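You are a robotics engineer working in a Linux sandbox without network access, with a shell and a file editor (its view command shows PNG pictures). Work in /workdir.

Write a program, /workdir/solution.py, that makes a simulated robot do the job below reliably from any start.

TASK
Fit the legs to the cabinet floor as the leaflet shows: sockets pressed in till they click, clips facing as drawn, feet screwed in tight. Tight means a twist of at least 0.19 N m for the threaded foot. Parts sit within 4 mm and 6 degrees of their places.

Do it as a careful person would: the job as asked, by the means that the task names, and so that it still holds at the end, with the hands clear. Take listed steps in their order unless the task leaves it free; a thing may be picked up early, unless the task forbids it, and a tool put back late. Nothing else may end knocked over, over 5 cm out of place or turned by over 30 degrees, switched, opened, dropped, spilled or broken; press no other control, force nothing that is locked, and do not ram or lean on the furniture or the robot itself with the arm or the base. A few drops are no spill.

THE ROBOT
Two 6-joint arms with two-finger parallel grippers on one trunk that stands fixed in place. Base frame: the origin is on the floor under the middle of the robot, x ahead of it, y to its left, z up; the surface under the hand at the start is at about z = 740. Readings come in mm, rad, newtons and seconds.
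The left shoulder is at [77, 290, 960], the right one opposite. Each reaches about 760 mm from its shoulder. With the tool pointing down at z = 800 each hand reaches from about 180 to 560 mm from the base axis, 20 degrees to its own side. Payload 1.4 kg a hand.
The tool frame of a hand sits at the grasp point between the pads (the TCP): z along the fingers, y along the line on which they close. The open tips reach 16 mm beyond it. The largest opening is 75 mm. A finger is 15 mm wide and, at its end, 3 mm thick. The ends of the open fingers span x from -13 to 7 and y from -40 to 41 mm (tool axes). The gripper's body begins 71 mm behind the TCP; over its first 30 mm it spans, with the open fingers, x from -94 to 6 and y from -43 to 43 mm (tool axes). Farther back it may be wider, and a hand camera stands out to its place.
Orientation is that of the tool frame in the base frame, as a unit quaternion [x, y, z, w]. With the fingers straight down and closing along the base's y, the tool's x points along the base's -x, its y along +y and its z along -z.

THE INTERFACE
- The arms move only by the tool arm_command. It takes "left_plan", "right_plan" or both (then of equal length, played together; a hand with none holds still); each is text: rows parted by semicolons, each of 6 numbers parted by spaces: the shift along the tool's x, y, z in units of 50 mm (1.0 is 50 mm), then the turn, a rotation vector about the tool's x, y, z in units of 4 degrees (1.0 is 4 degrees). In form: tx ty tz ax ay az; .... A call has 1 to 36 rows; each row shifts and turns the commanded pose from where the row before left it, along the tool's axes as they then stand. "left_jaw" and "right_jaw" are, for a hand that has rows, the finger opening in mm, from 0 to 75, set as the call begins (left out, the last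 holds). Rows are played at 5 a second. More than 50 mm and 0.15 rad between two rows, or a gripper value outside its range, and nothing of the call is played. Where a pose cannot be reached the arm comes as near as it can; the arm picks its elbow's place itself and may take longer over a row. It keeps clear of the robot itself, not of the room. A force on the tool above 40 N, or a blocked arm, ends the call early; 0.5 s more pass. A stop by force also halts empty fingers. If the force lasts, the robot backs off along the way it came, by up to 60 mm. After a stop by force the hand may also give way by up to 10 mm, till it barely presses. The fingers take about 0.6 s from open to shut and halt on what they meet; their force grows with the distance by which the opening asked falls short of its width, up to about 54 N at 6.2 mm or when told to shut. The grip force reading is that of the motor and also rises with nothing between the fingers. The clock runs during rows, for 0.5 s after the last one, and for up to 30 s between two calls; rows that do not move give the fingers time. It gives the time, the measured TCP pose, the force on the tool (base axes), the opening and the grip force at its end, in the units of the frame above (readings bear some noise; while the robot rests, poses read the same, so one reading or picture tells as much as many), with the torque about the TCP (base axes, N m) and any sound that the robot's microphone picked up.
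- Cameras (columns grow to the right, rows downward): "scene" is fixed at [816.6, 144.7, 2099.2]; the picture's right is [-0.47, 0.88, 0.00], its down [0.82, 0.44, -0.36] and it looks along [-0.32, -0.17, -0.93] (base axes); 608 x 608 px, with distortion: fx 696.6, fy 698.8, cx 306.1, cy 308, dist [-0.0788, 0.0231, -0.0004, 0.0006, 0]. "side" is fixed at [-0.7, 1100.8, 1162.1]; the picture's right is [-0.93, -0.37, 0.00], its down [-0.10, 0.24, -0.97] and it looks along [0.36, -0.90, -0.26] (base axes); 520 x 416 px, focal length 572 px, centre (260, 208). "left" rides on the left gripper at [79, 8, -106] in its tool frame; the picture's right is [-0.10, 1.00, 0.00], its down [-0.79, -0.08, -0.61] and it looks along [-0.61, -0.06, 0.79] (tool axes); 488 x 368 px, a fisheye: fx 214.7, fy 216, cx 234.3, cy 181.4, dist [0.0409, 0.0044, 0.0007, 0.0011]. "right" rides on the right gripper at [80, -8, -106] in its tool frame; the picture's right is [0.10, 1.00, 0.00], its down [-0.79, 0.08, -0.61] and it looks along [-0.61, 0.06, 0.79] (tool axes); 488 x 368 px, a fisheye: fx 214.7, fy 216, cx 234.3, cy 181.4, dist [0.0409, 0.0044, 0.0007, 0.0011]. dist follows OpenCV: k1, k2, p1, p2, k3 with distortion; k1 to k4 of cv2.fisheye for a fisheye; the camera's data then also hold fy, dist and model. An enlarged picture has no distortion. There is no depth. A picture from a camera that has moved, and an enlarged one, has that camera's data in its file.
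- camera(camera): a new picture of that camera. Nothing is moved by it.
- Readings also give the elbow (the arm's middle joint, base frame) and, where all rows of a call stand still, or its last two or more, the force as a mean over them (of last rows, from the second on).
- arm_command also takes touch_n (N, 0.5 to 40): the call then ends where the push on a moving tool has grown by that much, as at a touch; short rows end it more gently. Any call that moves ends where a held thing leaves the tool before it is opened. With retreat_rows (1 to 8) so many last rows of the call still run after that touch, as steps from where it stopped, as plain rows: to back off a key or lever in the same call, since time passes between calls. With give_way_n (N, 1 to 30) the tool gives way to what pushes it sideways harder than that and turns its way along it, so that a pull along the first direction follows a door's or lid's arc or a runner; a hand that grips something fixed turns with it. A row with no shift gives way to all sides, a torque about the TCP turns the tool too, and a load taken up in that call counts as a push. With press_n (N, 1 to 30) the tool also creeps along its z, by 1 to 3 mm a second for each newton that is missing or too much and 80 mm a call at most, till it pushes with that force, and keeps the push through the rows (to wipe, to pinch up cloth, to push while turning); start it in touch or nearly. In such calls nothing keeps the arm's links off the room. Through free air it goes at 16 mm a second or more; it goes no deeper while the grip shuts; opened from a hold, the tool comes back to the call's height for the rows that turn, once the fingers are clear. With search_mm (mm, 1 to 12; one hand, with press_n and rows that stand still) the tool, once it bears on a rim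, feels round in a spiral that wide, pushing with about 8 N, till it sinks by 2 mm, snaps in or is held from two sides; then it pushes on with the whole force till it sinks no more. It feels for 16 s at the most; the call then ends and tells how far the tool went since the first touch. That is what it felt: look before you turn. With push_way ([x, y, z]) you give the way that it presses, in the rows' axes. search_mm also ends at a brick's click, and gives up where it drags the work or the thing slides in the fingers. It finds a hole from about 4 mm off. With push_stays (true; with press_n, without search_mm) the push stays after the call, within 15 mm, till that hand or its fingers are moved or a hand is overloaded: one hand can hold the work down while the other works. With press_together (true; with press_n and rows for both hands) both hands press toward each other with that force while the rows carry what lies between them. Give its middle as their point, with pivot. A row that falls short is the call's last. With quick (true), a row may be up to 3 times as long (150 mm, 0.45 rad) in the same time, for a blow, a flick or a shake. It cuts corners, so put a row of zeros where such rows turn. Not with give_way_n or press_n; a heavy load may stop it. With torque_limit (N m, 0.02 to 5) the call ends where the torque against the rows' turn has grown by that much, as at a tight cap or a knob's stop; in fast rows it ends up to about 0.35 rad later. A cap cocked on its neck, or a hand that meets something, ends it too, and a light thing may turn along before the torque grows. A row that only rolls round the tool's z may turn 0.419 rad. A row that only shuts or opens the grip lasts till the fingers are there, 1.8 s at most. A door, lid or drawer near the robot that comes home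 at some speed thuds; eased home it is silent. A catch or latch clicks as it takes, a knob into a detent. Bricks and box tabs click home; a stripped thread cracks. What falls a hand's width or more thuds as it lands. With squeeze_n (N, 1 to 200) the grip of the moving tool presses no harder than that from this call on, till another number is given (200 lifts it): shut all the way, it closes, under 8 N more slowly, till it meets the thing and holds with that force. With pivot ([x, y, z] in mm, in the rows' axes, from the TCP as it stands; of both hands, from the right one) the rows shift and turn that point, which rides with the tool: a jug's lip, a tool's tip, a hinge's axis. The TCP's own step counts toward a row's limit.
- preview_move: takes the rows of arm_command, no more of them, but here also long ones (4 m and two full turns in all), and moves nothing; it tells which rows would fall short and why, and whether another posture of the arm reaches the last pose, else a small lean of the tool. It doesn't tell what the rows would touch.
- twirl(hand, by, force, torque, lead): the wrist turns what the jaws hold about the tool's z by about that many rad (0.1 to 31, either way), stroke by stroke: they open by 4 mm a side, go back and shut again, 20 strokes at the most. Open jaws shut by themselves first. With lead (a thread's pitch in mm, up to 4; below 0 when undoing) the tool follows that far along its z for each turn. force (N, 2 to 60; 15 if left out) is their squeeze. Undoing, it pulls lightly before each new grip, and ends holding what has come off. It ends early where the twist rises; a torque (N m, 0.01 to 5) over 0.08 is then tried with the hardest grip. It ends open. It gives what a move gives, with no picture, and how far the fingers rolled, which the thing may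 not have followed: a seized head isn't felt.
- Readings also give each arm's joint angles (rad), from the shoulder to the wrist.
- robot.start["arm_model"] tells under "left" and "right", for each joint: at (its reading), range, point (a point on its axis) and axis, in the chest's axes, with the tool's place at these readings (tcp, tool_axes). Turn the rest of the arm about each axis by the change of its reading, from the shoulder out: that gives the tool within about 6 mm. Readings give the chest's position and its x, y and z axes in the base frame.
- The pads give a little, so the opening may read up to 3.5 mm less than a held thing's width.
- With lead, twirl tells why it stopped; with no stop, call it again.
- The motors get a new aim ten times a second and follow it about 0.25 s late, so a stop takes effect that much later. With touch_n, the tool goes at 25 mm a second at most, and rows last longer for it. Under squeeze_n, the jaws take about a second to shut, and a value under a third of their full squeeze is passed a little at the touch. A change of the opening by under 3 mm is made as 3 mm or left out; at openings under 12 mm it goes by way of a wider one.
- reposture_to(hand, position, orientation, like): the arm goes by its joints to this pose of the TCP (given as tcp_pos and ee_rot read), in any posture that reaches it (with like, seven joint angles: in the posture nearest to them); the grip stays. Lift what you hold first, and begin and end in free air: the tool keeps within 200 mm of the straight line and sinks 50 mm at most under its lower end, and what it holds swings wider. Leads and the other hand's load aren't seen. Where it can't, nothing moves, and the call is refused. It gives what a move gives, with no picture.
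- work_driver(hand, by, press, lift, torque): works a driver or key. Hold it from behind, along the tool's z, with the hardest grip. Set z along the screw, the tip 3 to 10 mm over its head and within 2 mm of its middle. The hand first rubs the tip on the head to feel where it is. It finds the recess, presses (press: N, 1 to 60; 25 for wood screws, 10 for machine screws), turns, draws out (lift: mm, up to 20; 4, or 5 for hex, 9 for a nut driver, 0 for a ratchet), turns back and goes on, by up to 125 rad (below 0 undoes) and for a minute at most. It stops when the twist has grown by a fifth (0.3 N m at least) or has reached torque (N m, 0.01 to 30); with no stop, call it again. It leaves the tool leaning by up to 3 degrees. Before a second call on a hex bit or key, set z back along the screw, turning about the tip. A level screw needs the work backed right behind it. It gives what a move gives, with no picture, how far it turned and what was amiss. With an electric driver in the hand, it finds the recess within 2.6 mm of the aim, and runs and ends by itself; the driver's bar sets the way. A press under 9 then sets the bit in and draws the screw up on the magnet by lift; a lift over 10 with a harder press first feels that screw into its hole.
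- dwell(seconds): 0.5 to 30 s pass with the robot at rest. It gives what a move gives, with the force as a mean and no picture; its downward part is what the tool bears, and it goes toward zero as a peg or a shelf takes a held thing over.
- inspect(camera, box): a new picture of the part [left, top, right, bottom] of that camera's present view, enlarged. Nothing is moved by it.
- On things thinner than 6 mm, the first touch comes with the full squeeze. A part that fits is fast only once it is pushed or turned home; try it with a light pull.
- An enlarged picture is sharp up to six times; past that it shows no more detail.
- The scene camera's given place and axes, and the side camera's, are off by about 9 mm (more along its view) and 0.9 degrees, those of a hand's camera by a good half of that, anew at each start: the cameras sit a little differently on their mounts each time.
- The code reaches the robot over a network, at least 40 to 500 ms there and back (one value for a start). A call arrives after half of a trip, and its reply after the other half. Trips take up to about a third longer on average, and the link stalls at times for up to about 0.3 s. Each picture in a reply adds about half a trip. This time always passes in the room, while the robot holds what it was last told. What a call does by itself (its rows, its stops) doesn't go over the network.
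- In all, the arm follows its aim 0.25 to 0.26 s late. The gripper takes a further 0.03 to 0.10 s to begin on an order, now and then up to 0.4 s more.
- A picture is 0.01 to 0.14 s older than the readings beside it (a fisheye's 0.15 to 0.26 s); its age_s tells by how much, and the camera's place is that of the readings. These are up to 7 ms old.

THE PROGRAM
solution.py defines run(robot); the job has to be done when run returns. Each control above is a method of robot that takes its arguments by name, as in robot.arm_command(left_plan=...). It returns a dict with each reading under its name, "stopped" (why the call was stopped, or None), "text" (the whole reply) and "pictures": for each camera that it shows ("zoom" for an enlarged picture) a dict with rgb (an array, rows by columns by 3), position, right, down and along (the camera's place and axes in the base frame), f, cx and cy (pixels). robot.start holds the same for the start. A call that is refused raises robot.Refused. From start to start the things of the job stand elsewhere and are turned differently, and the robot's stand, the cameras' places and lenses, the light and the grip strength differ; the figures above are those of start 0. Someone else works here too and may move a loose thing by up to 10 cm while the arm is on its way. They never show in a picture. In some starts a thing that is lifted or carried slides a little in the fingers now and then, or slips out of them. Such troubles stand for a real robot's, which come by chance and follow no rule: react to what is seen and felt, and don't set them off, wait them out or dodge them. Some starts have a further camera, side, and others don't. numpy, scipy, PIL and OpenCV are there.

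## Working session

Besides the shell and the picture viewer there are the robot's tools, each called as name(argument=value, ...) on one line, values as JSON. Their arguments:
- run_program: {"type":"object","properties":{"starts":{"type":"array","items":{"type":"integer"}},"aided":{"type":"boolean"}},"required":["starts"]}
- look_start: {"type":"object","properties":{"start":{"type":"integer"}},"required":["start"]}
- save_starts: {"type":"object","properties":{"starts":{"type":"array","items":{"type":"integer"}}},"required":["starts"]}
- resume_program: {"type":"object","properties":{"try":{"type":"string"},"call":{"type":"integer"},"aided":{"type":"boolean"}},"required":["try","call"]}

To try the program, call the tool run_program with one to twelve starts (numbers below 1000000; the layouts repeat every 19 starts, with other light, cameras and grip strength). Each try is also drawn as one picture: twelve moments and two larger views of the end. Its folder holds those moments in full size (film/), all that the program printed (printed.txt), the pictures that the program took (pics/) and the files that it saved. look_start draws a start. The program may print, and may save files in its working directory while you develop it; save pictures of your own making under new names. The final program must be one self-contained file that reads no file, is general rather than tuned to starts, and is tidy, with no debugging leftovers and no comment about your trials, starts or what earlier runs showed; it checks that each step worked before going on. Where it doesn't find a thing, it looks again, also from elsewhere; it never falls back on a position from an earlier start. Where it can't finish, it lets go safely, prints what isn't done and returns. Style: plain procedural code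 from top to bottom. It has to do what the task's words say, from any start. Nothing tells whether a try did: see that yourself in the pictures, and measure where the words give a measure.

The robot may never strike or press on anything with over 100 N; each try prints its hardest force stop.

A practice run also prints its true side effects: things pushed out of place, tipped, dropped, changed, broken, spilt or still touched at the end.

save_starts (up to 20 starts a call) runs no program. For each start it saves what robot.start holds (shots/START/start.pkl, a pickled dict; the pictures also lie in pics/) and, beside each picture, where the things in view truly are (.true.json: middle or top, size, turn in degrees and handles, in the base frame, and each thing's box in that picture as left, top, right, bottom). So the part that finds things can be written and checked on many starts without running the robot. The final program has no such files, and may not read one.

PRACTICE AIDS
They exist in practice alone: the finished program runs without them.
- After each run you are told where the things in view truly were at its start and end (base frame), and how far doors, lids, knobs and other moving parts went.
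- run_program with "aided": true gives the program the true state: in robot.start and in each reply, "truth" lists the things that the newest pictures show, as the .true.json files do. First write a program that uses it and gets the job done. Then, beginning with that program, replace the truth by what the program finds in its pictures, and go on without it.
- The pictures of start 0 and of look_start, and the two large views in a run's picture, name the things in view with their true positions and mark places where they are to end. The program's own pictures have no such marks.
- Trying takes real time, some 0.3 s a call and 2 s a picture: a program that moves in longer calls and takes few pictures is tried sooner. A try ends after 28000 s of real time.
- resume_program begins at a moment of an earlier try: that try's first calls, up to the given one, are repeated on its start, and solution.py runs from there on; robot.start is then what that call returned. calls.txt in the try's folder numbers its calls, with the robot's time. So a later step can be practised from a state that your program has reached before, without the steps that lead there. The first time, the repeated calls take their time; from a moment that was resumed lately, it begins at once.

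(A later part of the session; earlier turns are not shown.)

```bash
cd /workdir; cat src/e_locate.py src/f_arm.py src/g_move.py src/h_look.py src/i_find.py
```

```text
def find_floor(view):
    """The frame that takes the base's coordinates to the floor's, roughly, from the white panel and its green edge."""
    step = 4.0
    x, y = np.meshgrid(np.arange(0, 900, step), np.arange(-650, 650, step), indexing="ij")
    rgb = np.log(sample(view["rgb"], project(view, np.dstack([x, y, np.full(x.shape, FLOOR_Z)]))).astype(np.float32) + 40)
    white, green = rgb[..., 2], np.clip(rgb[..., 1] - rgb[..., 0], -0.1, 0.3)
    u, v = np.meshgrid(*[step * np.arange(-70, 71)] * 2, indexing="ij")
    best = (-np.inf,)
    for yaw in np.radians(np.arange(-30, 31, 1.5)):
        a, b = np.abs(u * np.cos(yaw) + v * np.sin(yaw)), v * np.cos(yaw) - u * np.sin(yaw)
        out = np.maximum(a - FLOOR_X, np.maximum(b - FLOOR_Y + GREEN, -b - FLOOR_Y))
        inside, outside = (out < 0) & (out > -16), (out > 0) & (out < 16)
        stripe = (a < FLOOR_X) & (b > FLOOR_Y - GREEN) & (b < FLOOR_Y)
        merit = (cv2.filter2D(white, -1, inside / inside.sum() - outside / outside.sum())
                 + cv2.filter2D(green, -1, stripe / stripe.sum() - inside / inside.sum()))
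        i = merit.argmax()
        best = max(best, (merit.flat[i], yaw, x.flat[i], y.flat[i]))
    return np.linalg.inv(frame(turn(best[1] * UP), [best[2], best[3], 0]))

def locate(view, open_holes, doubt, sweep=0.0, about=np.eye(4)):
    """Corrects a camera's pose by the floor's and the board's edges in its picture.

    The doubt is that of a nudge of the frame `about` that rides with the camera; sweep is a turn to search over.
    Gives the edge points matched, those in sight and the nudge's information matrix.
    """
    pivot = view["T"] @ about
    edges = bench_edges(view["T"][:3, 3], open_holes)
    place = lambda x: pivot @ np.linalg.inv(pivot @ nudge(x))
    starts = [np.zeros(6)]
    if sweep:
        P, way, layer = (e[::2] for e in edges)
        uv, n, _ = edge_pixels(view, P, way)
        step = 4 / view["f"][0]
        across = np.arange(-sweep, sweep + 1e-6, step)
        turns = np.array([(a, b, c) for a in across for b in across for c in np.linspace(-0.6, 0.6, 5) * sweep])
        uv = to_pixels(view, moved(np.linalg.inv(view["T"]), P) @ turn(turns))
        drop = (sample(layers(view), uv - 4 * n) - sample(layers(view), uv + 4 * n))[:, np.arange(len(P)), layer]
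        merit = np.sum(np.clip(drop, -0.3, 0.3) * in_sight(view, uv), 1)
        for _ in range(5):
            best = turns[merit.argmax()]
            starts.append(gap(pivot, view["T"] @ frame(turn(best)) @ about))
            merit[np.linalg.norm(turns - best, axis=1) < 2.5 * step] = -1e9
    ways = [(14, 10, 8, 6, 4, 3, 2, 2)] if sweep else [(9, 6, 4, 3, 2, 2), (4, 3, 2, 2)]
    x, matched, seen, H = max((fit_edges([view], lambda eye: edges, place, doubt, reaches, x) for x in starts for reaches in ways),
                              key=lambda fit: fit[1])
    fit_edges([view], lambda eye: edges, place, doubt, (2,), x)  #DEV
    view["T"] = pivot @ nudge(x) @ np.linalg.inv(about)
    return matched, seen, H - np.diag(1 / np.asarray(doubt) ** 2)

ROW = np.r_[[50.0] * 3, [np.radians(4)] * 3]
STIFFNESS = np.array([80.0, 80.0, 80.0, 10.0, 10.0, 10.0])
# How far friction keeps each joint behind its aim, going up and going down, and how much more for each N m that it bears.
LAG = np.array([[7.5, 6.5, 14, 10, 10, 10], [5.5, 6.5, 17, 16, 10, 9]]) / 1000
LOADED_LAG = np.array([0, 0.0018, 0, 0, 0, 0])
# What may part the true hand from its readings: the stand's place, each joint's zero, sag and play, the camera's seat.
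DOUBTS = np.r_[25, 25, 4, 0.002, 0.002, 0.015, [0.04] * 6, 0, 0.002, 0.002, 0.006, 0.006, 0, [0.003] * 6, 1, 1, 1.5, [0.007] * 3]

def make_arm(robot, hand, stand):
    chain = read_chain(robot.start, hand)
    mount = np.linalg.inv(chain["tool"]) @ view_of(robot.start["pictures"][hand])["T"]
    return {"robot": robot, "hand": hand, "side": 1 if hand == "left" else -1, "chain": chain, "stand": stand,
            "given mount": mount, "mount": mount, "errors": np.zeros(len(DOUBTS)), "sights": [], "rest": np.eye(4),
            "q": chain["at"].copy(), "goal": None, "aim": None, "way": np.zeros(6), "lag": LAG.copy(),
            "jaw": 75.0, "width": 75.0, "held": None, "grip": np.eye(4), "clicked": False}

def order(arm, control, **settings):
    """Calls one of the robot's controls and keeps this arm's readings."""
    reply = getattr(arm["robot"], control)(**settings)
    hand, chain = arm["hand"], arm["chain"]
    q = np.array(reply[hand + "_joint angles"])[chain["used"]]
    T, J = forward(chain, q)
    miss = np.r_[reply[hand + "_tcp_pos"] - T[:3, 3], turn_of(Rot.from_quat(reply[hand + "_ee_rot"]).as_matrix() @ T[:3, :3].T)]
    weight = np.r_[[20.0] * 3, [1500.0] * 3]
    arm["q"] = q + np.linalg.lstsq(np.vstack([J * weight[:, None], 2000 * np.eye(6)]), np.r_[miss * weight, np.zeros(6)], rcond=None)[0]
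    arm["width"] = reply[hand + "_gripper_width"]
    arm["clicked"] |= "snap" in reply["text"]
    arm["reply"] = reply  #DEV
    return reply

def weight_torques(chain, q):
    """About each joint, the torque of the arm's own weight, roughly, in N m."""
    T, axes, points = skeleton(chain, q)
    lumps = np.concatenate([points[..., 2:, :], moved(T, [[-35, 0, -90]])], -2)
    borne = np.array([1.2, 0.7, 0.3, 0.3, 0.7]) * (np.arange(2, 7) > np.arange(6)[:, None])
    lever = borne @ lumps - borne.sum(1)[:, None] * points
    return 9.8e-3 * np.sum(np.cross(UP, lever) * axes, -1)

def bend(arm, q, way):
    e = arm["errors"]
    return e[6:12] + e[12:18] * weight_torques(arm["chain"], q) + e[18:24] * way

def true_pose(arm, q=None, way=None):
    """Where the tool truly is in the floor's frame, by default at the last readings."""
    q, way = (arm["q"], arm["way"]) if q is None else (q, 0 if way is None else way)
    e = arm["errors"]
    T = skeleton(arm["chain"], q + bend(arm, q, way))[0]
    return arm["stand"] @ nudge(e[:6]) @ T @ nudge(e[24:]) @ arm["rest"]

def joints_for(arm, T, way=0):
    """The joint readings at which the tool truly has the pose T."""
    e = arm["errors"]
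    bent = inverse(arm["chain"], np.linalg.inv(arm["stand"] @ nudge(e[:6])) @ T @ np.linalg.inv(nudge(e[24:]) @ arm["rest"]))
    return bent - bend(arm, bent - e[6:12], way)

def learn_errors(arm):
    """Fits the arm's errors to all the poses that its camera has given."""
    q, way, seen, weight = (np.array(v) for v in zip(*arm["sights"]))
    torques = weight_torques(arm["chain"], q)
    arm["rest"] = np.eye(4)
    for _ in range(3):
        e = arm["errors"]
        T, J = forward(arm["chain"], q + bend(arm, q, way))
        shifts = np.broadcast_to(np.eye(3), (len(q), 3, 3))
        stand = np.block([[shifts, np.cross(T[:, None, :3, 3], shifts)], [0 * shifts, shifts]])
        stand[:, :3, 3:] = np.swapaxes(np.cross(shifts, T[:, None, :3, 3]), 1, 2)
        A = np.concatenate([stand, J, J * torques[:, None], J * way[:, None]], 2)
        back = np.swapaxes(T[:, :3, :3], 1, 2)
        A = np.concatenate([np.concatenate([back @ A[:, :3], back @ A[:, 3:]], 1), np.broadcast_to(np.eye(6), J.shape)], 2)
        A = weight @ A * DOUBTS
        miss = (weight @ gap(true_pose(arm, q, way), seen)[..., None])[..., 0]
        z = e / np.maximum(DOUBTS, 1e-9)
        d = np.zeros(len(z))
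        trust = np.ones(len(q))
        for _ in range(3):
            W = A * trust[:, None, None]
            d = np.linalg.solve(np.einsum("nij,nik->jk", W, A) + np.eye(len(z)), np.einsum("nij,ni->j", W, miss) - z)
            trust = 1 / (1 + np.sum((miss - A @ d) ** 2, 1) / 12)
        arm["errors"] = e + d * DOUBTS
    miss = gap(true_pose(arm, q[-1], way[-1]), seen[-1])
    W = weight[-1].T @ weight[-1] * trust[-1] ** 0.5
    arm["rest"] = nudge(np.linalg.solve(W + np.diag(1 / np.r_[[0.9] * 3, [0.003] * 3] ** 2), W @ miss))

def as_plan(rows):
    return "; ".join(" ".join("%.6f" % v for v in row / ROW) for row in rows)

def anchor(arm):
    """Makes the commanded pose known again, where the arm stands, after a call that has left it somewhere else."""
    if arm["aim"] is None:
        chain = arm["chain"]
        q = np.clip(arm["q"], chain["range"][:, 0] + 0.01, chain["range"][:, 1] - 0.01)
        T = skeleton(chain, q)[0]
        like = np.zeros(7)
        like[chain["used"]] = q
        order(arm, "reposture_to", hand=arm["hand"], position=T[:3, 3].tolist(),
              orientation=Rot.from_matrix(T[:3, :3]).as_quat().tolist(), like=like.tolist())
        arm["aim"] = arm["goal"] = q

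def spaced(arm, Q, step):
    """Joint angles on straight ways through Q, with the tool going about `step` mm at most between two."""
    out = []
    for a, b in zip(Q, Q[1:]):
        T = skeleton(arm["chain"], np.linspace(a, b, 9))[0]
        d = gap(T[:-1], T[1:])
        length = 8 * max(np.linalg.norm(d[:, :3], axis=1).max(), 310 * np.linalg.norm(d[:, 3:], axis=1).max())
        out.extend(np.linspace(a, b, int(length / step) + 2)[1:])
    return np.array(out)

def play(arm, Q, step=36, wait=0, jaw=None, push=(0, 0, 0), twist=(0, 0, 0), **settings):
    """Moves through the joint angles Q, leading each joint by its friction and by its share of a push and a twist."""
    anchor(arm)
    chain, hand = arm["chain"], arm["hand"]
    path = spaced(arm, [arm["goal"], *Q], step)
    aims, way = [], arm["way"]
    for a, b, torques in zip([arm["goal"], *path], path, weight_torques(chain, path)):
        way = np.where(np.abs(b - a) > 0.0008, np.sign(b - a), way)
        aims.append(b + way * (np.where(way > 0, *arm["lag"]) + LOADED_LAG * np.abs(torques)))
    load = np.r_[np.asarray(push) @ arm["stand"][:3, :3] / 1000, np.asarray(twist) @ arm["stand"][:3, :3]]
    aims = np.array(aims) + load @ forward(chain, path)[1] / STIFFNESS
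    aims = np.clip(aims, chain["range"][:, 0] + 0.004, chain["range"][:, 1] - 0.004)
    aims = np.vstack([arm["aim"], spaced(arm, [arm["aim"], *aims], 44), np.repeat(aims[-1:], wait, 0)])
    poses = skeleton(chain, aims)[0]
    rows = gap(poses[:-1], poses[1:])
    if jaw is not None:
        arm["jaw"] = settings[hand + "_jaw"] = float(jaw)
    for first in range(0, len(rows), 36):
        reply = order(arm, "arm_command", **{hand + "_plan": as_plan(rows[first:first + 36])}, **settings)
        if reply["stopped"] or "out of reach" in reply["text"]:
            arm["aim"] = None
            log("STOP", reply["stopped"], notes(reply))  #DEV
            return reply
    arm["goal"], arm["aim"], arm["way"] = path[-1], aims[-1], way
    return reply

def stay(arm, rows=1, jaw=None, **settings):
    """Holds the commanded pose, while the fingers or a push do their work."""
    if jaw is not None:
        arm["jaw"] = settings[arm["hand"] + "_jaw"] = float(jaw)
    return order(arm, "arm_command", **{arm["hand"] + "_plan": as_plan(np.zeros((rows, 6)))}, **settings)

def line(arm, B):
    """Joint angles that take the tool straight to the pose B from where it is meant to be."""
    anchor(arm)
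    A = true_pose(arm, arm["goal"], arm["way"])
    onward = joints_for(arm, B, arm["way"]) - arm["goal"]
    d = gap(A, B)
    t = np.linspace(0, 1, int(max(np.linalg.norm(d[:3]) / 15, np.linalg.norm(d[3:]) / 0.08)) + 2)[1:, None]
    return joints_for(arm, A @ nudge(t * d), np.where(np.abs(onward) > 0.004, np.sign(onward), arm["way"]))

def settle(arm, T, then=-UP, point=(0, 0, 0), within=1.0, tries=4):
    """Brings the tool to T with every joint coming the way that it goes on in; gives how far `point` is off sideways."""
    q = joints_for(arm, T)
    onward = joints_for(arm, frame(p=10 * then) @ T) - q
    way = np.where(np.abs(onward) > 0.001, np.sign(onward), np.where(q < arm["q"], -1, 1))
    q = joints_for(arm, T, way)
    back = q - way * np.maximum(np.abs(onward), 0.012)
    for _ in range(tries):
        play(arm, [back, back, *np.linspace(back, q, 4)[1:]], wait=4)
        short = (q - arm["q"]) * way
        if np.abs(short).max() > 0.016:
            arm["aim"] = None
        else:
            arm["lag"][(way < 0).astype(int), np.arange(6)] += 0.5 * np.clip(short, -0.008, 0.008)
        off = moved(true_pose(arm), point) - moved(T, point)
        off = np.linalg.norm(off - then * (off @ then))
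        log("  settle %.1f" % off, (short * 1e3).round())  #DEV
        if off < within:
            break
    return off

def take(arm, box=None):
    """A picture of the hand's camera, or an enlarged part of it, placed in the floor's frame by the arm's errors."""
    robot, hand = arm["robot"], arm["hand"]
    if box is None:
        view = view_of(robot.camera(camera=hand)["pictures"][hand])
    else:
        view = view_of(robot.inspect(camera=hand, box=[int(v) for v in box])["pictures"]["zoom"])
    arm["q"] = inverse(arm["chain"], view["T"] @ np.linalg.inv(arm["given mount"]))
    view["T"] = true_pose(arm) @ arm["mount"]
    keep(view)  #DEV
    return view

def look(arm, parts):
    """Takes a picture, finds the hand's true pose from it and learns the arm's errors. Gives the picture."""
    view = take(arm)
    first = len(arm["sights"]) < 1
    if arm["held"]:
        arm["held"]["T"] = true_pose(arm) @ arm["grip"]
    hand = paint(view, jaw_pieces(arm["width"]) + PALM, true_pose(arm), 4)
    shelf = lambda grow: paint(view, [SHELF], arm["stand"] @ nudge(arm["errors"][:6]), grow)
    view["hidden"] = hand | shelf(8) | paint(view, [moved(p["T"], np.vstack(SHAPES[p["kind"]])) for p in parts], grow=4)
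    holes = [h for h in HOLES if not any(p.get("hole") == h for p in parts)]
    about = np.linalg.inv(arm["mount"])
    if len(arm["sights"]) < 3:
        matched, seen, H = locate(view, holes, np.r_[[25 if first else 10] * 3, [0.07] * 3], 0.2 if first else 0.08, about)
    else:
        matched, seen, H = locate(view, holes, np.r_[[4] * 3, [0.015] * 3], 0, about)
    before = true_pose(arm)  #DEV
    if matched > max(40, 0.45 * seen):
        spread = np.linalg.inv(H + np.diag(np.r_[[1e-4] * 3, [10] * 3])) + np.diag(np.r_[[0.6] * 3, [0.002] * 3] ** 2)
        arm["sights"].append((arm["q"], arm["way"], view["T"] @ about, np.linalg.cholesky(np.linalg.inv(spread)).T))
        learn_errors(arm)
    log("  look %d/%d" % (matched, seen), show(gap(before, view["T"] @ about)), show(gap(before, true_pose(arm))))  #DEV
    view["T"] = true_pose(arm) @ arm["mount"]
    view["hidden"] = hand | shelf(5)
    if arm["held"]:
        arm["held"]["T"] = true_pose(arm) @ arm["grip"]
    return view

def seat_camera(arm):
    """Finds where the camera truly sits on the hand, from the fingertips against the white floor."""
    view = take(arm, (154, 101, 314, 261))
    view["T"] = arm["given mount"]
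    def tips(eye):
        P, way, layer = outline(finger_pieces(arm["width"]), eye, DARK, 0.4)
        return P[P[:, 2] > -8], way[P[:, 2] > -8], layer[P[:, 2] > -8]
    fits = [fit_edges([view], tips, nudge, np.r_[5, 5, 5, [0.002] * 3], (25, 16, 10, 6, 3, 2), [x, y, 0, 0, 0, 0])
            for x in (-5, 0, 5) for y in (-5, 0, 5)]
    x, matched, seen, _ = max(fits, key=lambda fit: fit[1])
    log("  seat", show(x), matched, seen)  #DEV
    if matched < 0.6 * seen or not seen:
        return False
    mount = np.linalg.inv(nudge(x)) @ arm["given mount"]
    arm["sights"] = [(q, way, T @ arm["mount"] @ np.linalg.inv(mount), weight) for q, way, T, weight in arm["sights"]]
    arm["mount"] = mount
    if arm["sights"]:
        learn_errors(arm)
    return True

CELL = 4.0

def tints(view):
    """For each pixel, from -1 to 1: whether it is of a black part, and whether of a clip. 0 is hidden by the other kind."""
    if "tints" not in view:
        v = np.log(cv2.GaussianBlur(view["rgb"].astype(np.float32), (0, 0), 0.8) + 10)
        x, y = np.meshgrid(np.arange(-125.0, 126, 10), np.arange(-430.0, 431, 10))
        uv = project(view, np.dstack([x, y, ground(x, y)]))
        wood = (sample(v, uv) - (ground(x, y) == FLOOR_Z)[..., None] * [0.2, 0.35, 0.52])[in_sight(view, uv)]
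        wood = wood if len(wood) > 20 else np.log([[190.0, 165.0, 130.0]])
        r, g, b = np.moveaxis(v - np.median(wood - wood[:, :1], 0) - np.percentile(wood[:, 0], 60), -1, 0)
        black = np.clip(np.minimum.reduce([(b - 1.2 * r - 0.22) / 0.08, -r / 0.15, (0.2 - g + (r + b) / 2) / 0.06]), -1, 1)
        orange = np.clip((r - 0.7 * g - 0.3 * b - np.interp(r, [-0.6, 0], [0.3, 0.13])) / 0.06, -1, 1)
        view["tints"] = np.dstack([np.maximum(black, np.minimum(orange, 0)), np.maximum(orange, np.minimum(black, 0))]).astype(np.float32)
    return view["tints"]

def facing(views, point):
    """The views that show this point well."""
    return [v for v in views if in_sight(v, project(v, point), 8) and (point - v["T"][:3, 3]) @ v["T"][:3, 2] > 20
            and np.linalg.norm(point - v["T"][:3, 3]) < 2.1 * v["f"][0]]

def tube_edges(eye, step):
    """A tube's outline but for its lower end, which a holder may hide, with the near edges of its grey band and its bore."""
    P, way, _ = outline(SHAPES["tube"], eye, DARK, step)
    edges = [(P[P[:, 2] > 11], way[P[:, 2] > 11])]
    out = drum(1, 0, 0, int(90 / step))[:int(90 / step)]
    for r, z, lighter, face in ((16, BAND_Z, UP + 0 * out, out), (BORE_R, HEIGHT["tube"], out, UP)):
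        P = r * out + z * UP
        way = unit(np.cross(np.cross(UP, out), P - eye))
        ok = (np.sum(unit(eye - P) * face, 1) > 0.2) & (out @ unit(eye * [1, 1, 0]) > 0.3)
        edges.append((P[ok], (way * np.sign(np.sum(way * lighter, 1))[:, None])[ok]))
    P, way = (np.vstack(e) for e in zip(*edges))
    return P, way, np.full(len(P), DARK)

def part_edges(kind, step=1.5):
    """A part's outline as a function of the eye, worked out anew only when the eye has moved round it."""
    known = []
    def edges_of(eye):
        for way, edges in known:
            if way @ unit(eye - MIDDLE[kind]) > 0.9993:
                return edges
        edges = tube_edges(eye, step) if kind == "tube" else outline(SHAPES[kind], eye, ORANGE if kind == "clip" else DARK, step)
        known.append((unit(eye - MIDDLE[kind]), edges))
        return known[-1][1]
    return edges_of

def colour_at(view, kind, T):
    """The tints of the pixels that would show the part."""
    return tints(view)[cv2.erode(paint(view, SHAPES[kind], T), np.ones((3, 3))) > view.get("hidden", 0), int(kind == "clip")]

def grey_end_up(views, T):
    """A tube's pose, turned end for end if its grey end is not where T has it."""
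    ratios = []
    for view in views:
        eye = moved(np.linalg.inv(T), view["T"][:3, 3])
        way = turn(np.multiply.outer(np.linspace(-0.8, 0.8, 9), UP)) @ unit(eye * [1, 1, 0])
        uv = project(view, moved(T, 16 * way + np.multiply.outer([[98], [80]], UP)))
        if in_sight(view, uv).all() and np.hypot(*eye[:2]) > 0.25 * abs(eye[2] - 90):
            end, shaft = np.median(sample(view["rgb"], uv).mean(-1), 1) + 10
            ratios.append(end / shaft)
    return T @ frame(turn([0, np.pi, 0]), HEIGHT["tube"] * UP) if ratios and np.median(ratios) < 1.45 else T

def stands_out(views, kind, T):
    """From 0 to 1: how far the pictures have the part's colour where it would lie, and not all round it."""
    inside, around = [np.zeros(1)], [np.zeros(1)]
    for view in views:
        mask = paint(view, SHAPES[kind], T)
        rim = cv2.dilate(mask, np.ones((11, 11))) - cv2.dilate(mask, np.ones((5, 5))) > view.get("hidden", 0)
        inside.append(colour_at(view, kind, T))
        around.append(tints(view)[rim, int(kind == "clip")] <= 0)
    return np.clip(np.concatenate(inside).mean() + 0.3, 0, 1) * min(1.5 * np.concatenate(around).mean(), 1)

def fit_part(views, kind, T, doubt, reaches):
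    """Fits a part's pose, nudged about its middle in the floor's axes. Gives the pose and how well it is seen, from 0 to 1."""
    at = frame(p=moved(T, MIDDLE[kind]))
    place = lambda x: at @ nudge(x) @ np.linalg.inv(at) @ T
    x, matched, seen, _ = fit_edges(views, part_edges(kind), place, np.maximum(doubt, 1e-4), reaches)
    return place(x), matched / (seen + 40) * stands_out(views, kind, place(x))

def fit_resting(views, kind, T):
    """Fits a part that may slide and turn on its top. A clip is tried at other headings too while it fits badly."""
    fits = []
    for by in (0, 20, -20, 40, -40, 60, -60) if kind == "clip" and abs(T[2, 2]) > 0.9 else (0,):
        fits.append(fit_part(views, kind, T @ frame(turn(np.radians(by) * UP)), [5, 5, 0, 0, 0, 0.3], (8, 6, 4, 3, 3)))
        if fits[-1][1] > 0.7:
            break
    return max(fits, key=lambda fit: fit[1])

def vote_on_room(views, xs, ys):
    """How far the pictures agree that each cell over the bench holds a black part, or a clip."""
    x, y, z = np.meshgrid(xs, ys, CELL * (np.arange(28) + 0.5), indexing="ij")
    P = np.stack([x, y, z + ground(x, y)], -1).astype(np.float32)
    votes, count = np.zeros(x.shape + (2,), np.float32), np.zeros(x.shape, np.float32)
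    for view in views:
        near = np.linalg.norm(P[:, :, 0] - view["T"][:3, 3], axis=-1) < 2.1 * view["f"][0]
        near &= in_sight(dict(view, hidden=np.zeros(view["rgb"].shape[:2])), project(view, P[:, :, 7]), -40)
        if near.any():
            uv = project(view, P[near])
            ok = in_sight(view, uv)
            grown = cv2.dilate(tints(view), np.ones((3, 3)))
            votes[near] += ok[..., None] * np.vstack([sample(grown, piece) for piece in np.array_split(uv, 4) if len(piece)])
            count[near] += ok
    return votes / np.maximum(count + 0.5, 2.5)[..., None]

def match_rests(room, kind, rest):
    """For a part resting in this way over each cell: how well it fills the room that was voted for, at its best heading."""
    cells = np.stack(np.meshgrid(np.arange(-15, 16), np.arange(-15, 16), np.arange(28), indexing="ij"), -1)
    room = np.pad(np.moveaxis(room, 2, 0), ((0, 0), (18, 18), (18, 18)), constant_values=-0.3)
    _, nx, ny = np.array(room.shape) - 36
    headings = np.arange(0, 2 * np.pi, np.pi / 12) if kind == "clip" or rest[1] % 180 else np.zeros(1)
    T = resting(kind, rest, z=0)
    P = (cells + [0, 0, 0.5]) * CELL
    depth = outside_by(kind, moved(np.linalg.inv(T), P))
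    body = depth < 0
    beside = (depth > 5) & (depth < 9) & body.any((0, 1)) & ~(depth < 4).any(2, keepdims=True)
    some = lambda points, n: points[np.random.default_rng(0).permutation(len(points))[:n]]
    body, beside = some(P[body & (depth > -7)], 60), some(P[beside], 40)
    merits = []
    for heading in headings:
        mean = lambda points: sum(room[k, i:i + nx, j:j + ny] for i, j, k in np.round(
            points @ turn(heading * UP).T / CELL + [18, 18, -0.5]).astype(int)) / len(points)
        merits.append(mean(body) - 0.35 * (mean(beside) + 1))
    return np.max(merits, 0), headings[np.argmax(merits, 0)]

def overlap(a, b):
    inner = moved(np.linalg.inv(b["T"]) @ a["T"], np.vstack([0.75 * V + 0.25 * V.mean(0) for V in SHAPES[a["kind"]]]))
    return np.linalg.norm(middle(a) - middle(b)) < 20 or np.mean(outside_by(b["kind"], inner) < -1) > 0.1

def hiding(views, parts):
    """Copies of the views in which these parts' pixels don't count."""
    for view in views:
        layers(view), tints(view)
    pieces = [moved(p["T"], V) for p in parts for V in SHAPES[p["kind"]]]
    return [dict(view, hidden=view.get("hidden", 0) | paint(view, pieces, grow=2)) for view in views]

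def find_parts(views, known, x_range=(-200, 310), y_range=(-470, 470)):
    """Finds the loose parts that the views show, beside the known ones."""
    xs, ys = np.arange(*x_range, CELL), np.arange(*y_range, CELL)
    room = vote_on_room(views, xs, ys)
    guesses = []
    for kind in SHAPES:
        for rest in RESTS[kind]:
            merit, heading = match_rests(room[..., int(kind == "clip")], kind, rest)
            merit = merit.astype(np.float32)
            for i, j in np.argwhere((merit >= cv2.dilate(merit, np.ones((7, 7)))) & (merit > 0.05)):
                guesses.append({"kind": kind, "rest": rest, "merit": merit[i, j], "at": np.array([xs[i], ys[j]]),
                                "T": resting(kind, rest, heading[i, j], xs[i], ys[j])})
    found, views = [], hiding(views, known)
    guesses = sorted((g for g in guesses if not any(overlap(g, p) for p in known)), key=lambda g: -g["merit"])
    for _ in range(60):
        if not guesses:
            break
        first = guesses[0]
        rivals = list({(g["kind"], g["rest"]): g for g in guesses[::-1] if np.linalg.norm((g["at"] - first["at"])) < 25
                       and (g["kind"] == "clip") == (first["kind"] == "clip")}.values())
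        guesses = [g for g in guesses if not any(g is r for r in rivals)]
        shown = facing(views, middle(first))
        for g in rivals:
            g["T"], g["share"] = fit_resting(shown, g["kind"], g["T"])
        best = max(rivals, key=lambda g: g["share"])
        T, share = fit_part(shown, best["kind"], best["T"], [5, 5, 6, 0.3, 0.3, 0.3], (12, 9, 6, 4, 3, 3))
        if share > best["share"] + 0.12 and (np.linalg.norm(T[2, :3] - best["T"][2, :3]) > 0.14 or abs(T[2, 3] - best["T"][2, 3]) > 11):
            best.update(T=T, share=share, rest=None)
        best["rivals"] = [(g["kind"], g["rest"], round(float(g["merit"]), 2), round(float(g["share"]), 2)) for g in sorted(rivals, key=lambda g: -g["share"])[:2]]  #DEV
        if best["share"] > 0.3:
            found.append(dict(best, T=grey_end_up(shown, best["T"])) if best["kind"] == "tube" else best)
            guesses = [g for g in guesses if not overlap(g, best)]
            views = hiding(views, [best])
    return found
```

```bash
cd /workdir; cat src/j_plan.py src/k_travel.py src/l_survey.py
```

```text
def skin(pieces, step):
    """Points about `step` apart on convex pieces."""
    mix = np.array([(i, j, 12 - i - j) for i in range(13) for j in range(13 - i)]) / 12
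    P = np.vstack(pieces + [(mix @ V[ConvexHull(V).simplices]).reshape(-1, 3) for V in pieces])
    return P[np.unique(np.floor(P / step), axis=0, return_index=True)[1]]

BULK = dict(SHAPES, clip=[drum(20.2, 0, 14)] + SHAPES["clip"][-2:])
BULK_FACES = {kind: [faces(V) for V in pieces] for kind, pieces in BULK.items()}
PART_SKIN = {kind: skin(pieces, 12) for kind, pieces in BULK.items()}
JAW_SKIN = np.vstack([skin(jaw_pieces(0)[2:3], 7), skin(jaw_pieces(0)[3::2], 16)])
PALM_SKIN = skin(PALM + CAMERA, 22)
# The tops count as 8 mm lower than they are, as fingertips may come closer to them than to other things.
TOPS = [block(-260, 480, -900, 460, 600, TABLE_Z - 8), block(*BOARD, 700, BOARD_Z - 8),
        block(-FLOOR_X, FLOOR_X, -FLOOR_Y, FLOOR_Y, 700, FLOOR_Z - 8)]
ROOM = [(faces(V), V) for V in TOPS + FIXTURES]
TRUNK = [(faces(V), V) for V in [SHELF, drum(55, 850, 1700, 12)] + [drum(48, 850, 1000, 12) + [60, y, 0] for y in (-300, 300)]]
FAR = 30.0

def hand_skin(opening):
    jaw = JAW_SKIN + [0, opening / 2, 0]
    return np.vstack([jaw, jaw * [1, -1, 1], PALM_SKIN])

def placed(solids, T):
    return [(F @ np.linalg.inv(T), moved(T, V)) for F, V in solids]

def solids_of(parts):
    return [s for p in parts for s in placed(zip(BULK_FACES[p["kind"]], BULK[p["kind"]]), p["T"])]

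def obstacles(arm, parts, ignored=()):
    return ROOM + placed(TRUNK, arm["stand"] @ nudge(arm["errors"][:6])) + solids_of(
        p for p in parts if not p.get("held") and not any(p is other for other in ignored))

def clearance(P, solids, far=FAR):
    """How far each set of points stays from the solids, up to far."""
    gaps = np.full(len(P), far)
    low, high = P.min(1) - far, P.max(1) + far
    for F, V in solids:
        a, b = V.min(0), V.max(0)
        sets = np.flatnonzero(((low < b) & (high > a)).all(1))
        if len(sets):
            near = P[sets]
            i, j = np.nonzero(((near > a - far) & (near < b + far)).all(2))
            np.minimum.at(gaps, sets[i], (near[i, j] @ F[:, :3].T + F[:, 3]).max(1))
    return gaps

def room_for(arm, q, points, solids):
    """The clearance of the arm at these joint angles, with these points in its tool's frame."""
    T = true_pose(arm, q)
    _, _, joints = skeleton(arm["chain"], q + bend(arm, q, 0))
    links = np.concatenate([joints[:, 3:5], np.array([[0.3, 0.7], [0.6, 0.4]]) @ joints[:, 2:4]], 1)
    links = moved(arm["stand"] @ nudge(arm["errors"][:6]), links)
    return np.minimum(clearance(moved(T, points).astype(np.float32), solids), clearance(links, solids, FAR + 45) - 45)

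def pointing(p, heading=0.0, pitch=0.0):
    """A tool pose at p whose fingers lean by pitch from straight down toward the heading, both in degrees."""
    heading, pitch = np.broadcast_arrays(np.radians(heading), np.radians(pitch))
    return frame(turn(np.multiply.outer(heading, UP)) @ np.diag([-1.0, 1, -1]) @ turn(np.multiply.outer(pitch, [0, -1, 0])), p)

def list_grips(kind):
    """The tool's poses in a part's frame by which it can be held, each with its width and a cost."""
    holds = {"socket": [(35, 0, 41, 0), (12.7, 6, 56, 6), (4, 6, 34, 6)], "tube": [(77, 0, 32, 0), (55, 4, 32, 1), (28, 4, 32, 6)],
             "foot": [(39, 0, 55.4, 0), (38, 8, 55.4, 1), (12, 4, 22, 3)], "clip": [(9, 10, 40.4, 0)]}[kind]
    spins = [s + half for s in (-28, -14, 0, 14, 28) for half in (0, 180)] if kind == "clip" else [0]
    grips = [(pointing([0, 0, height], spin, pitch) @ frame(p=[0, 0, -back]), width, cost + np.sin(np.radians(spin)) ** 2 * 4)
             for height, back, width, cost in holds for spin in spins for pitch in np.r_[-170:-40:10, -40:41:5, 50:181:10]]
    if kind == "clip":
        grips += [(frame(turn([np.pi / 2, 0, 0])) @ pointing([24, 7, 0], 0, pitch) @ frame(p=[0, 0, -6]), 14, 6)
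                  for pitch in range(0, 360, 15)]
    own = solids_of([{"kind": kind, "T": np.eye(4)}])
    return [g for g in grips if clearance(moved(g[0], hand_skin(g[1] + 3))[None], own)[0] > 0.4]

GRIPS = {kind: list_grips(kind) for kind in SHAPES}

def opening_for(width):
    return min(width + 17, 75.0)

def above_ground(T, points):
    P = moved(T, points)
    return (P[..., 2] - ground(P[..., 0], P[..., 1])).min(-1)

def options(arm, kind, T, solids, rise, grips=None):
    """For each grip, the cost and the pose of the best way to have the hand at a part in pose T, and up to `rise` above."""
    grips = grips or GRIPS[kind]
    spins = frame(turn(np.multiply.outer(np.radians([0] if kind == "clip" else np.arange(0, 360, 12)), UP)))
    tools = T @ spins @ np.array([g[0] for g in grips])[:, None]
    cost = np.full(tools.shape[:2], np.inf)
    index = np.nonzero(tools[..., 2, 2] < -0.17)
    poses = tools[index]
    if len(poses):
        q = joints_for(arm, raised(poses[:, None], np.array([0, 0.4 * rise, rise])))
        spare = leeway(arm["chain"], q).min(1)
        widths = np.array([g[1] for g in grips])[index[0]]
        own = solids_of([{"kind": kind, "T": T}])
        room = np.zeros(len(poses))
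        for width in set(widths):
            points = hand_skin(opening_for(width))
            k = np.flatnonzero((spare > 0.07) & (widths == width))
            k = k[above_ground(poses[k], np.vstack([points, hand_skin(width)[:2 * len(JAW_SKIN)]])) > 1.5]
            for step in range(3):
                here = np.minimum(room_for(arm, q[k, step], points, solids), 12 + 3 * step) if len(k) else 0
                if len(k) and step:
                    here *= clearance(moved(raised(poses[k], 14.0 * step), points), own) > 1.5
                room[k] = np.minimum(room[k], here) if step else here
                k = k[room[k] > 2.5]
        tilt = np.degrees(np.arccos(-poses[:, 2, 2].clip(-1, 1)))
        cost[index] = np.where(room > 2.5, 300 / (room ** 2 + 1) + (tilt / 22) ** 2 + 30 * poses[:, 2, 1] ** 2
                               + 0.25 / np.maximum(spare, 0.05) + 0.15 * q[:, 0, 5] ** 2, np.inf)
    best = cost.argmin(1)
    rows = np.arange(len(grips))
    return cost[rows, best] + [g[2] / 2 for g in grips], tools[rows, best]

def stations(kind, parts, rests):
    """Poses on the middle of the floor in which a part can be set down to be taken anew."""
    poses = [resting(kind, rest, heading, x, y) for x in (-75, -10) for y in (-70, 0, 70) for rest in rests
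             for heading in (np.arange(0, 6.2, np.pi / 6) if kind == "clip" or rest[1] % 180 else [0.0])]
    room = clearance(moved(np.array(poses), PART_SKIN[kind]), solids_of(parts))
    return [T for T, r in zip(poses, room) if r > 20]

def first_move(arms, parts, candidates, ends):
    """The cheapest of: an arm, a part, the hand's pose at it and a grip, with that grip's cost in ends added."""
    moves = [(np.inf,)]
    for arm, end in zip(arms, ends):
        usable = np.flatnonzero(np.isfinite(end))
        for part in candidates if len(usable) else ():
            grips = [GRIPS[part["kind"]][i] for i in usable]
            cost, tools = options(arm, part["kind"], part["T"], obstacles(arm, parts, [part]), 55, grips)
            cost += end[usable] + 8 * part.get("failures", 0)
            i = cost.argmin()
            moves.append((cost[i], arm, part, tools[i], usable[i]))
    return min(moves, key=lambda move: move[0])

def plan_move(arms, parts, candidates, goal, rise, leg):
    """The next move that brings one of the candidates toward the goal: (arm, part, hand's pose, grip, station or None)."""
    kind = candidates[0]["kind"]
    finish = [options(arm, kind, goal, obstacles(arm, parts, leg), rise)[0] + 4 * (arm["side"] * goal[1, 3] < 0) for arm in arms]
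    for cost in finish:
        cost[[g[2] > 5 for g in GRIPS[kind]]] = np.inf
    move = first_move(arms, parts, candidates, finish)
    best = move + (None,)
    for rests in ([(0, 0)], RESTS[kind][:3 if kind == "socket" else 2] if kind != "tube" else [(0, 0), (0, 180)]):
        poses = stations(kind, parts, rests) if best[0] > 22 else []
        if poses:
            table = np.array([[options(arm, kind, T, obstacles(arm, parts), 45)[0] for T in poses] for arm in arms])
            ends = np.array(finish)
            for _ in range(3):
                onward = table + (table + ends[:, None]).min((0, 2))[:, None] + 8
                ends = np.minimum(ends, onward.min(1))
            move = first_move(arms, parts, candidates, onward.min(1))
            if move[0] < best[0]:
                best = move + (poses[onward[[arm is move[1] for arm in arms].index(True), :, move[4]].argmin()],)
    log("  plan %.1f" % best[0])  #DEV
    return best[1:] if np.isfinite(best[0]) else None

def carried(arm, opening=None):
    """Points on the hand and on what it holds."""
    points = hand_skin(max(arm["width"], opening or 0))
    return np.vstack([points, moved(arm["grip"], PART_SKIN[arm["held"]["kind"]])]) if arm["held"] else points

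def find_path(arm, goal, points, solids):
    """Joint angles that lead to those of the goal with room to spare, or None."""
    chain, start = arm["chain"], arm["q"]
    ends = np.array([start, goal])
    at_ends = room_for(arm, ends, points, solids)
    def ways_up(q):
        T = true_pose(arm, q)
        inward = unit((moved(arm["stand"], chain["point"][0]) - T[:3, 3]) * [1, 1, 0])
        Q = joints_for(arm, np.array([frame(turn(tip * np.cross(UP, inward)) @ T[:3, :3], T[:3, 3] + up * UP + back * inward)
                                      for up in (25, 50, 80, 110, 150, 200) for tip in (0, 0.3, 0.6, -0.3) for back in (0, 50, -50)]))
        Q = Q[leeway(chain, Q) > 0.04]
        return [q, *Q[room_for(arm, Q, points, solids) > 12]] if len(Q) else [q]
    def length(a, b):
        return np.linalg.norm((a - b) * [4, 4, 3, 2, 2, 0.7])
    def free(a, b, margin):
        Q = np.vstack([a, spaced(arm, [a, b], 12)])
        away = np.linalg.norm(true_pose(arm, Q)[:, None, :3, 3] - true_pose(arm, ends)[:, :3, 3], axis=-1)
        return np.all(room_for(arm, Q, points, solids) > np.minimum(margin, (at_ends - 2 + 0.07 * away).min(1)))
    ups, downs = ways_up(start), ways_up(goal)
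    pairs = sorted((length(start, a) + length(a, b) + length(b, goal), i, j) for i, a in enumerate(ups) for j, b in enumerate(downs))
    for margin in (22, 9):
        up_free, down_free, tried = {}, {}, 0
        for _, i, j in pairs:
            if i not in up_free:
                up_free[i] = free(start, ups[i], margin)
            if up_free[i] and j not in down_free:
                down_free[j] = free(downs[j], goal, margin)
            if up_free[i] and down_free[j] and tried < 400:
                tried += 1
                if free(ups[i], downs[j], margin):
                    return [ups[i]] * 2 * (i > 0) + [downs[j]] * 2 * (j > 0) + [goal]
    return None

PARKED = np.array([-1.38, 0.25, 1.4, 1.4, 1.57, 0.0])

def check(ok, trouble):
    if not ok:
        raise RuntimeError(trouble)

def go(arm, Q, **settings):
    """Plays a move, and checks that it ran to its end and that what the hand held is still in it."""
    reply = play(arm, Q, **settings)
    if arm["held"] and arm["width"] < arm["held width"] - 5:
        arm["held"]["held"], arm["held"] = False, None
        check(False, "a part slipped out of the fingers")
    check(arm["aim"] is not None, "a move was stopped")
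    return reply

def straight(arm, T, **settings):
    """Goes straight to the pose T. Gives how far the tool stays above it."""
    Q = line(arm, T)
    check(leeway(arm["chain"], Q).min() > -0.02, "a pose is out of reach")
    go(arm, Q, **settings)
    return true_pose(arm)[2, 3] - T[2, 3]

def travel(arm, parts, q, wait=2, jaw=None):
    path = find_path(arm, q, carried(arm, jaw), obstacles(arm, parts))
    check(path is not None, "there is no clear way for the arm")
    go(arm, path, wait=wait, jaw=jaw)

def within_reach(arm, T):
    """Joint angles for the pose T, or for that pose tipped outward or drawn in as little as it takes."""
    inward = unit((moved(arm["stand"], arm["chain"]["point"][0]) - T[:3, 3]) * [1, 1, 0])
    tries = sorted((tip + back / 120, tip, back) for tip in np.arange(0, 0.9, 0.07) for back in (0, 30, 60, 100, 150))
    Q = joints_for(arm, np.array([frame(turn(tip * np.cross(UP, inward)) @ T[:3, :3], T[:3, 3] + back * inward) for _, tip, back in tries]))
    return Q[np.minimum(leeway(arm["chain"], Q), 0.1).argmax()]

def park(arms, parts, busy=None):
    for arm in arms:
        if arm is not busy and np.abs(arm["q"] - PARKED).max() > 0.2:
            travel(arm, parts, PARKED, 2)
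            arm["aim"] = None

def relieve(arm):
    """Takes the push off the tool."""
    anchor(arm)
    go(arm, [arm["goal"]], wait=1)

def let_go(arm, rise):
    """Opens the fingers where they stand and draws the hand straight up."""
    relieve(arm)
    if arm["held"]:
        arm["held"].update(T=true_pose(arm) @ arm["grip"], held=False)
    arm["held"] = None
    stay(arm, 3, opening_for(arm["width"]))
    straight(arm, raised(true_pose(arm), rise), step=20, wait=2)

# Places of the left hand, with its heading, from which to look over the bench; the right hand takes their mirror images.
LOOKOUTS = [[(-70, 110, 950, -20), (-20, 250, 945, 50), (-70, 340, 960, 0), (-20, 400, 945, -45), (50, 350, 935, 10)],
            [(20, 40, 950, -60), (30, 200, 960, 0), (-120, 280, 950, 70), (-120, 400, 950, -20), (110, 380, 930, 30), (110, 270, 930, -30)]]
ZOOMS = [(-190, 290, 190, 470), (-190, 200, -470, -190), (-190, 170, -230, 230)]

def scene_views(robot, stand, parts):
    """Enlarged pictures of the scene camera, placed by the edges of the floor and the board."""
    scene = view_of(robot.camera(camera="scene")["pictures"]["scene"])
    given, scene["T"] = scene["T"], stand @ scene["T"]
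    scene["hidden"] = paint(scene, [SHELF], stand, 6) | paint(scene, [moved(p["T"], np.vstack(SHAPES[p["kind"]])) for p in parts], grow=2)
    locate(scene, [h for h in HOLES if not any(p.get("hole") == h for p in parts)], np.r_[[10] * 3, [0.016] * 3], 0.03)
    views = []
    for region in ZOOMS:
        uv = np.clip(project(scene, block(*region, TABLE_Z, TABLE_Z + 120)), 0, scene["rgb"].shape[1::-1])
        view = view_of(robot.inspect(camera="scene", box=[int(v) for v in (*uv.min(0), *uv.max(0))])["pictures"]["zoom"])
        view["T"] = scene["T"] @ np.linalg.inv(given) @ view["T"]
        view["hidden"] = paint(view, [SHELF], stand, 8)
        keep(view)  #DEV
        views.append(view)
    return views

def look_from(arm, parts, x, y, z, heading):
    travel(arm, parts, within_reach(arm, pointing([x, arm["side"] * y, z], arm["side"] * heading)), 2, 75)
    return look(arm, parts)

def get_to_know(arm):
    """Learns how an arm's readings err and where its camera sits, over the bare floor."""
    for x, y, heading in ((-90, 100, -20), (-50, 70, -40), (-20, 100, 0)):
        look_from(arm, [], x + 20, y + 10, 950, heading)
        look_from(arm, [], x, y, 865, heading)
        seated = seat_camera(arm)
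        go(arm, [within_reach(arm, raised(true_pose(arm), 80))])
        if seated and len(arm["sights"]) > 1:
            return
    check(False, "the %s hand's camera doesn't find the floor" % arm["hand"])

def survey(arms, parts):
    """Looks over the whole bench for the parts that are not yet fitted, and again from elsewhere if some are missing."""
    park(arms, parts)
    fitted = [p for p in parts if p.get("hole")]
    views = scene_views(arms[0]["robot"], arms[0]["stand"], fitted)
    for lookouts in LOOKOUTS:
        for arm in arms:
            if not arm["sights"]:
                get_to_know(arm)
            views += [look_from(arm, fitted, *place) for place in lookouts]
            park(arms, fitted)
        found = sorted(find_parts(views, fitted), key=lambda p: -p["share"])
        for p in found:  #DEV
            log(" found", p["kind"], p["rest"], middle(p).round(), "%.2f" % p["share"], p["rivals"])  #DEV
            versus(p)  #DEV
        for p in found:
            p["failures"] = sum(old.get("failures", 0) for old in parts if np.linalg.norm(middle(old) - middle(p)) < 10)
        parts[:] = [p for kind in SHAPES for p in [p for p in fitted + found if p["kind"] == kind][:4]]
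        if len(parts) == 4 * len(SHAPES):
            break

def check_places(view, parts):
    """Checks that the loose parts which the view shows still lie where they did."""
    for part in parts:
        if not part.get("hole") and not part.get("held") and facing([view], middle(part)):
            tint = colour_at(view, part["kind"], part["T"])
            if len(tint) > 60 and tint.mean() < 0.2: log("   tint", part["kind"], middle(part).round(), len(tint), tint.mean())  #DEV
            check(len(tint) < 60 or tint.mean() > -0.4, "a %s is no longer where it was" % part["kind"])

def but(parts, part):
    return [p for p in parts if p is not part]
```

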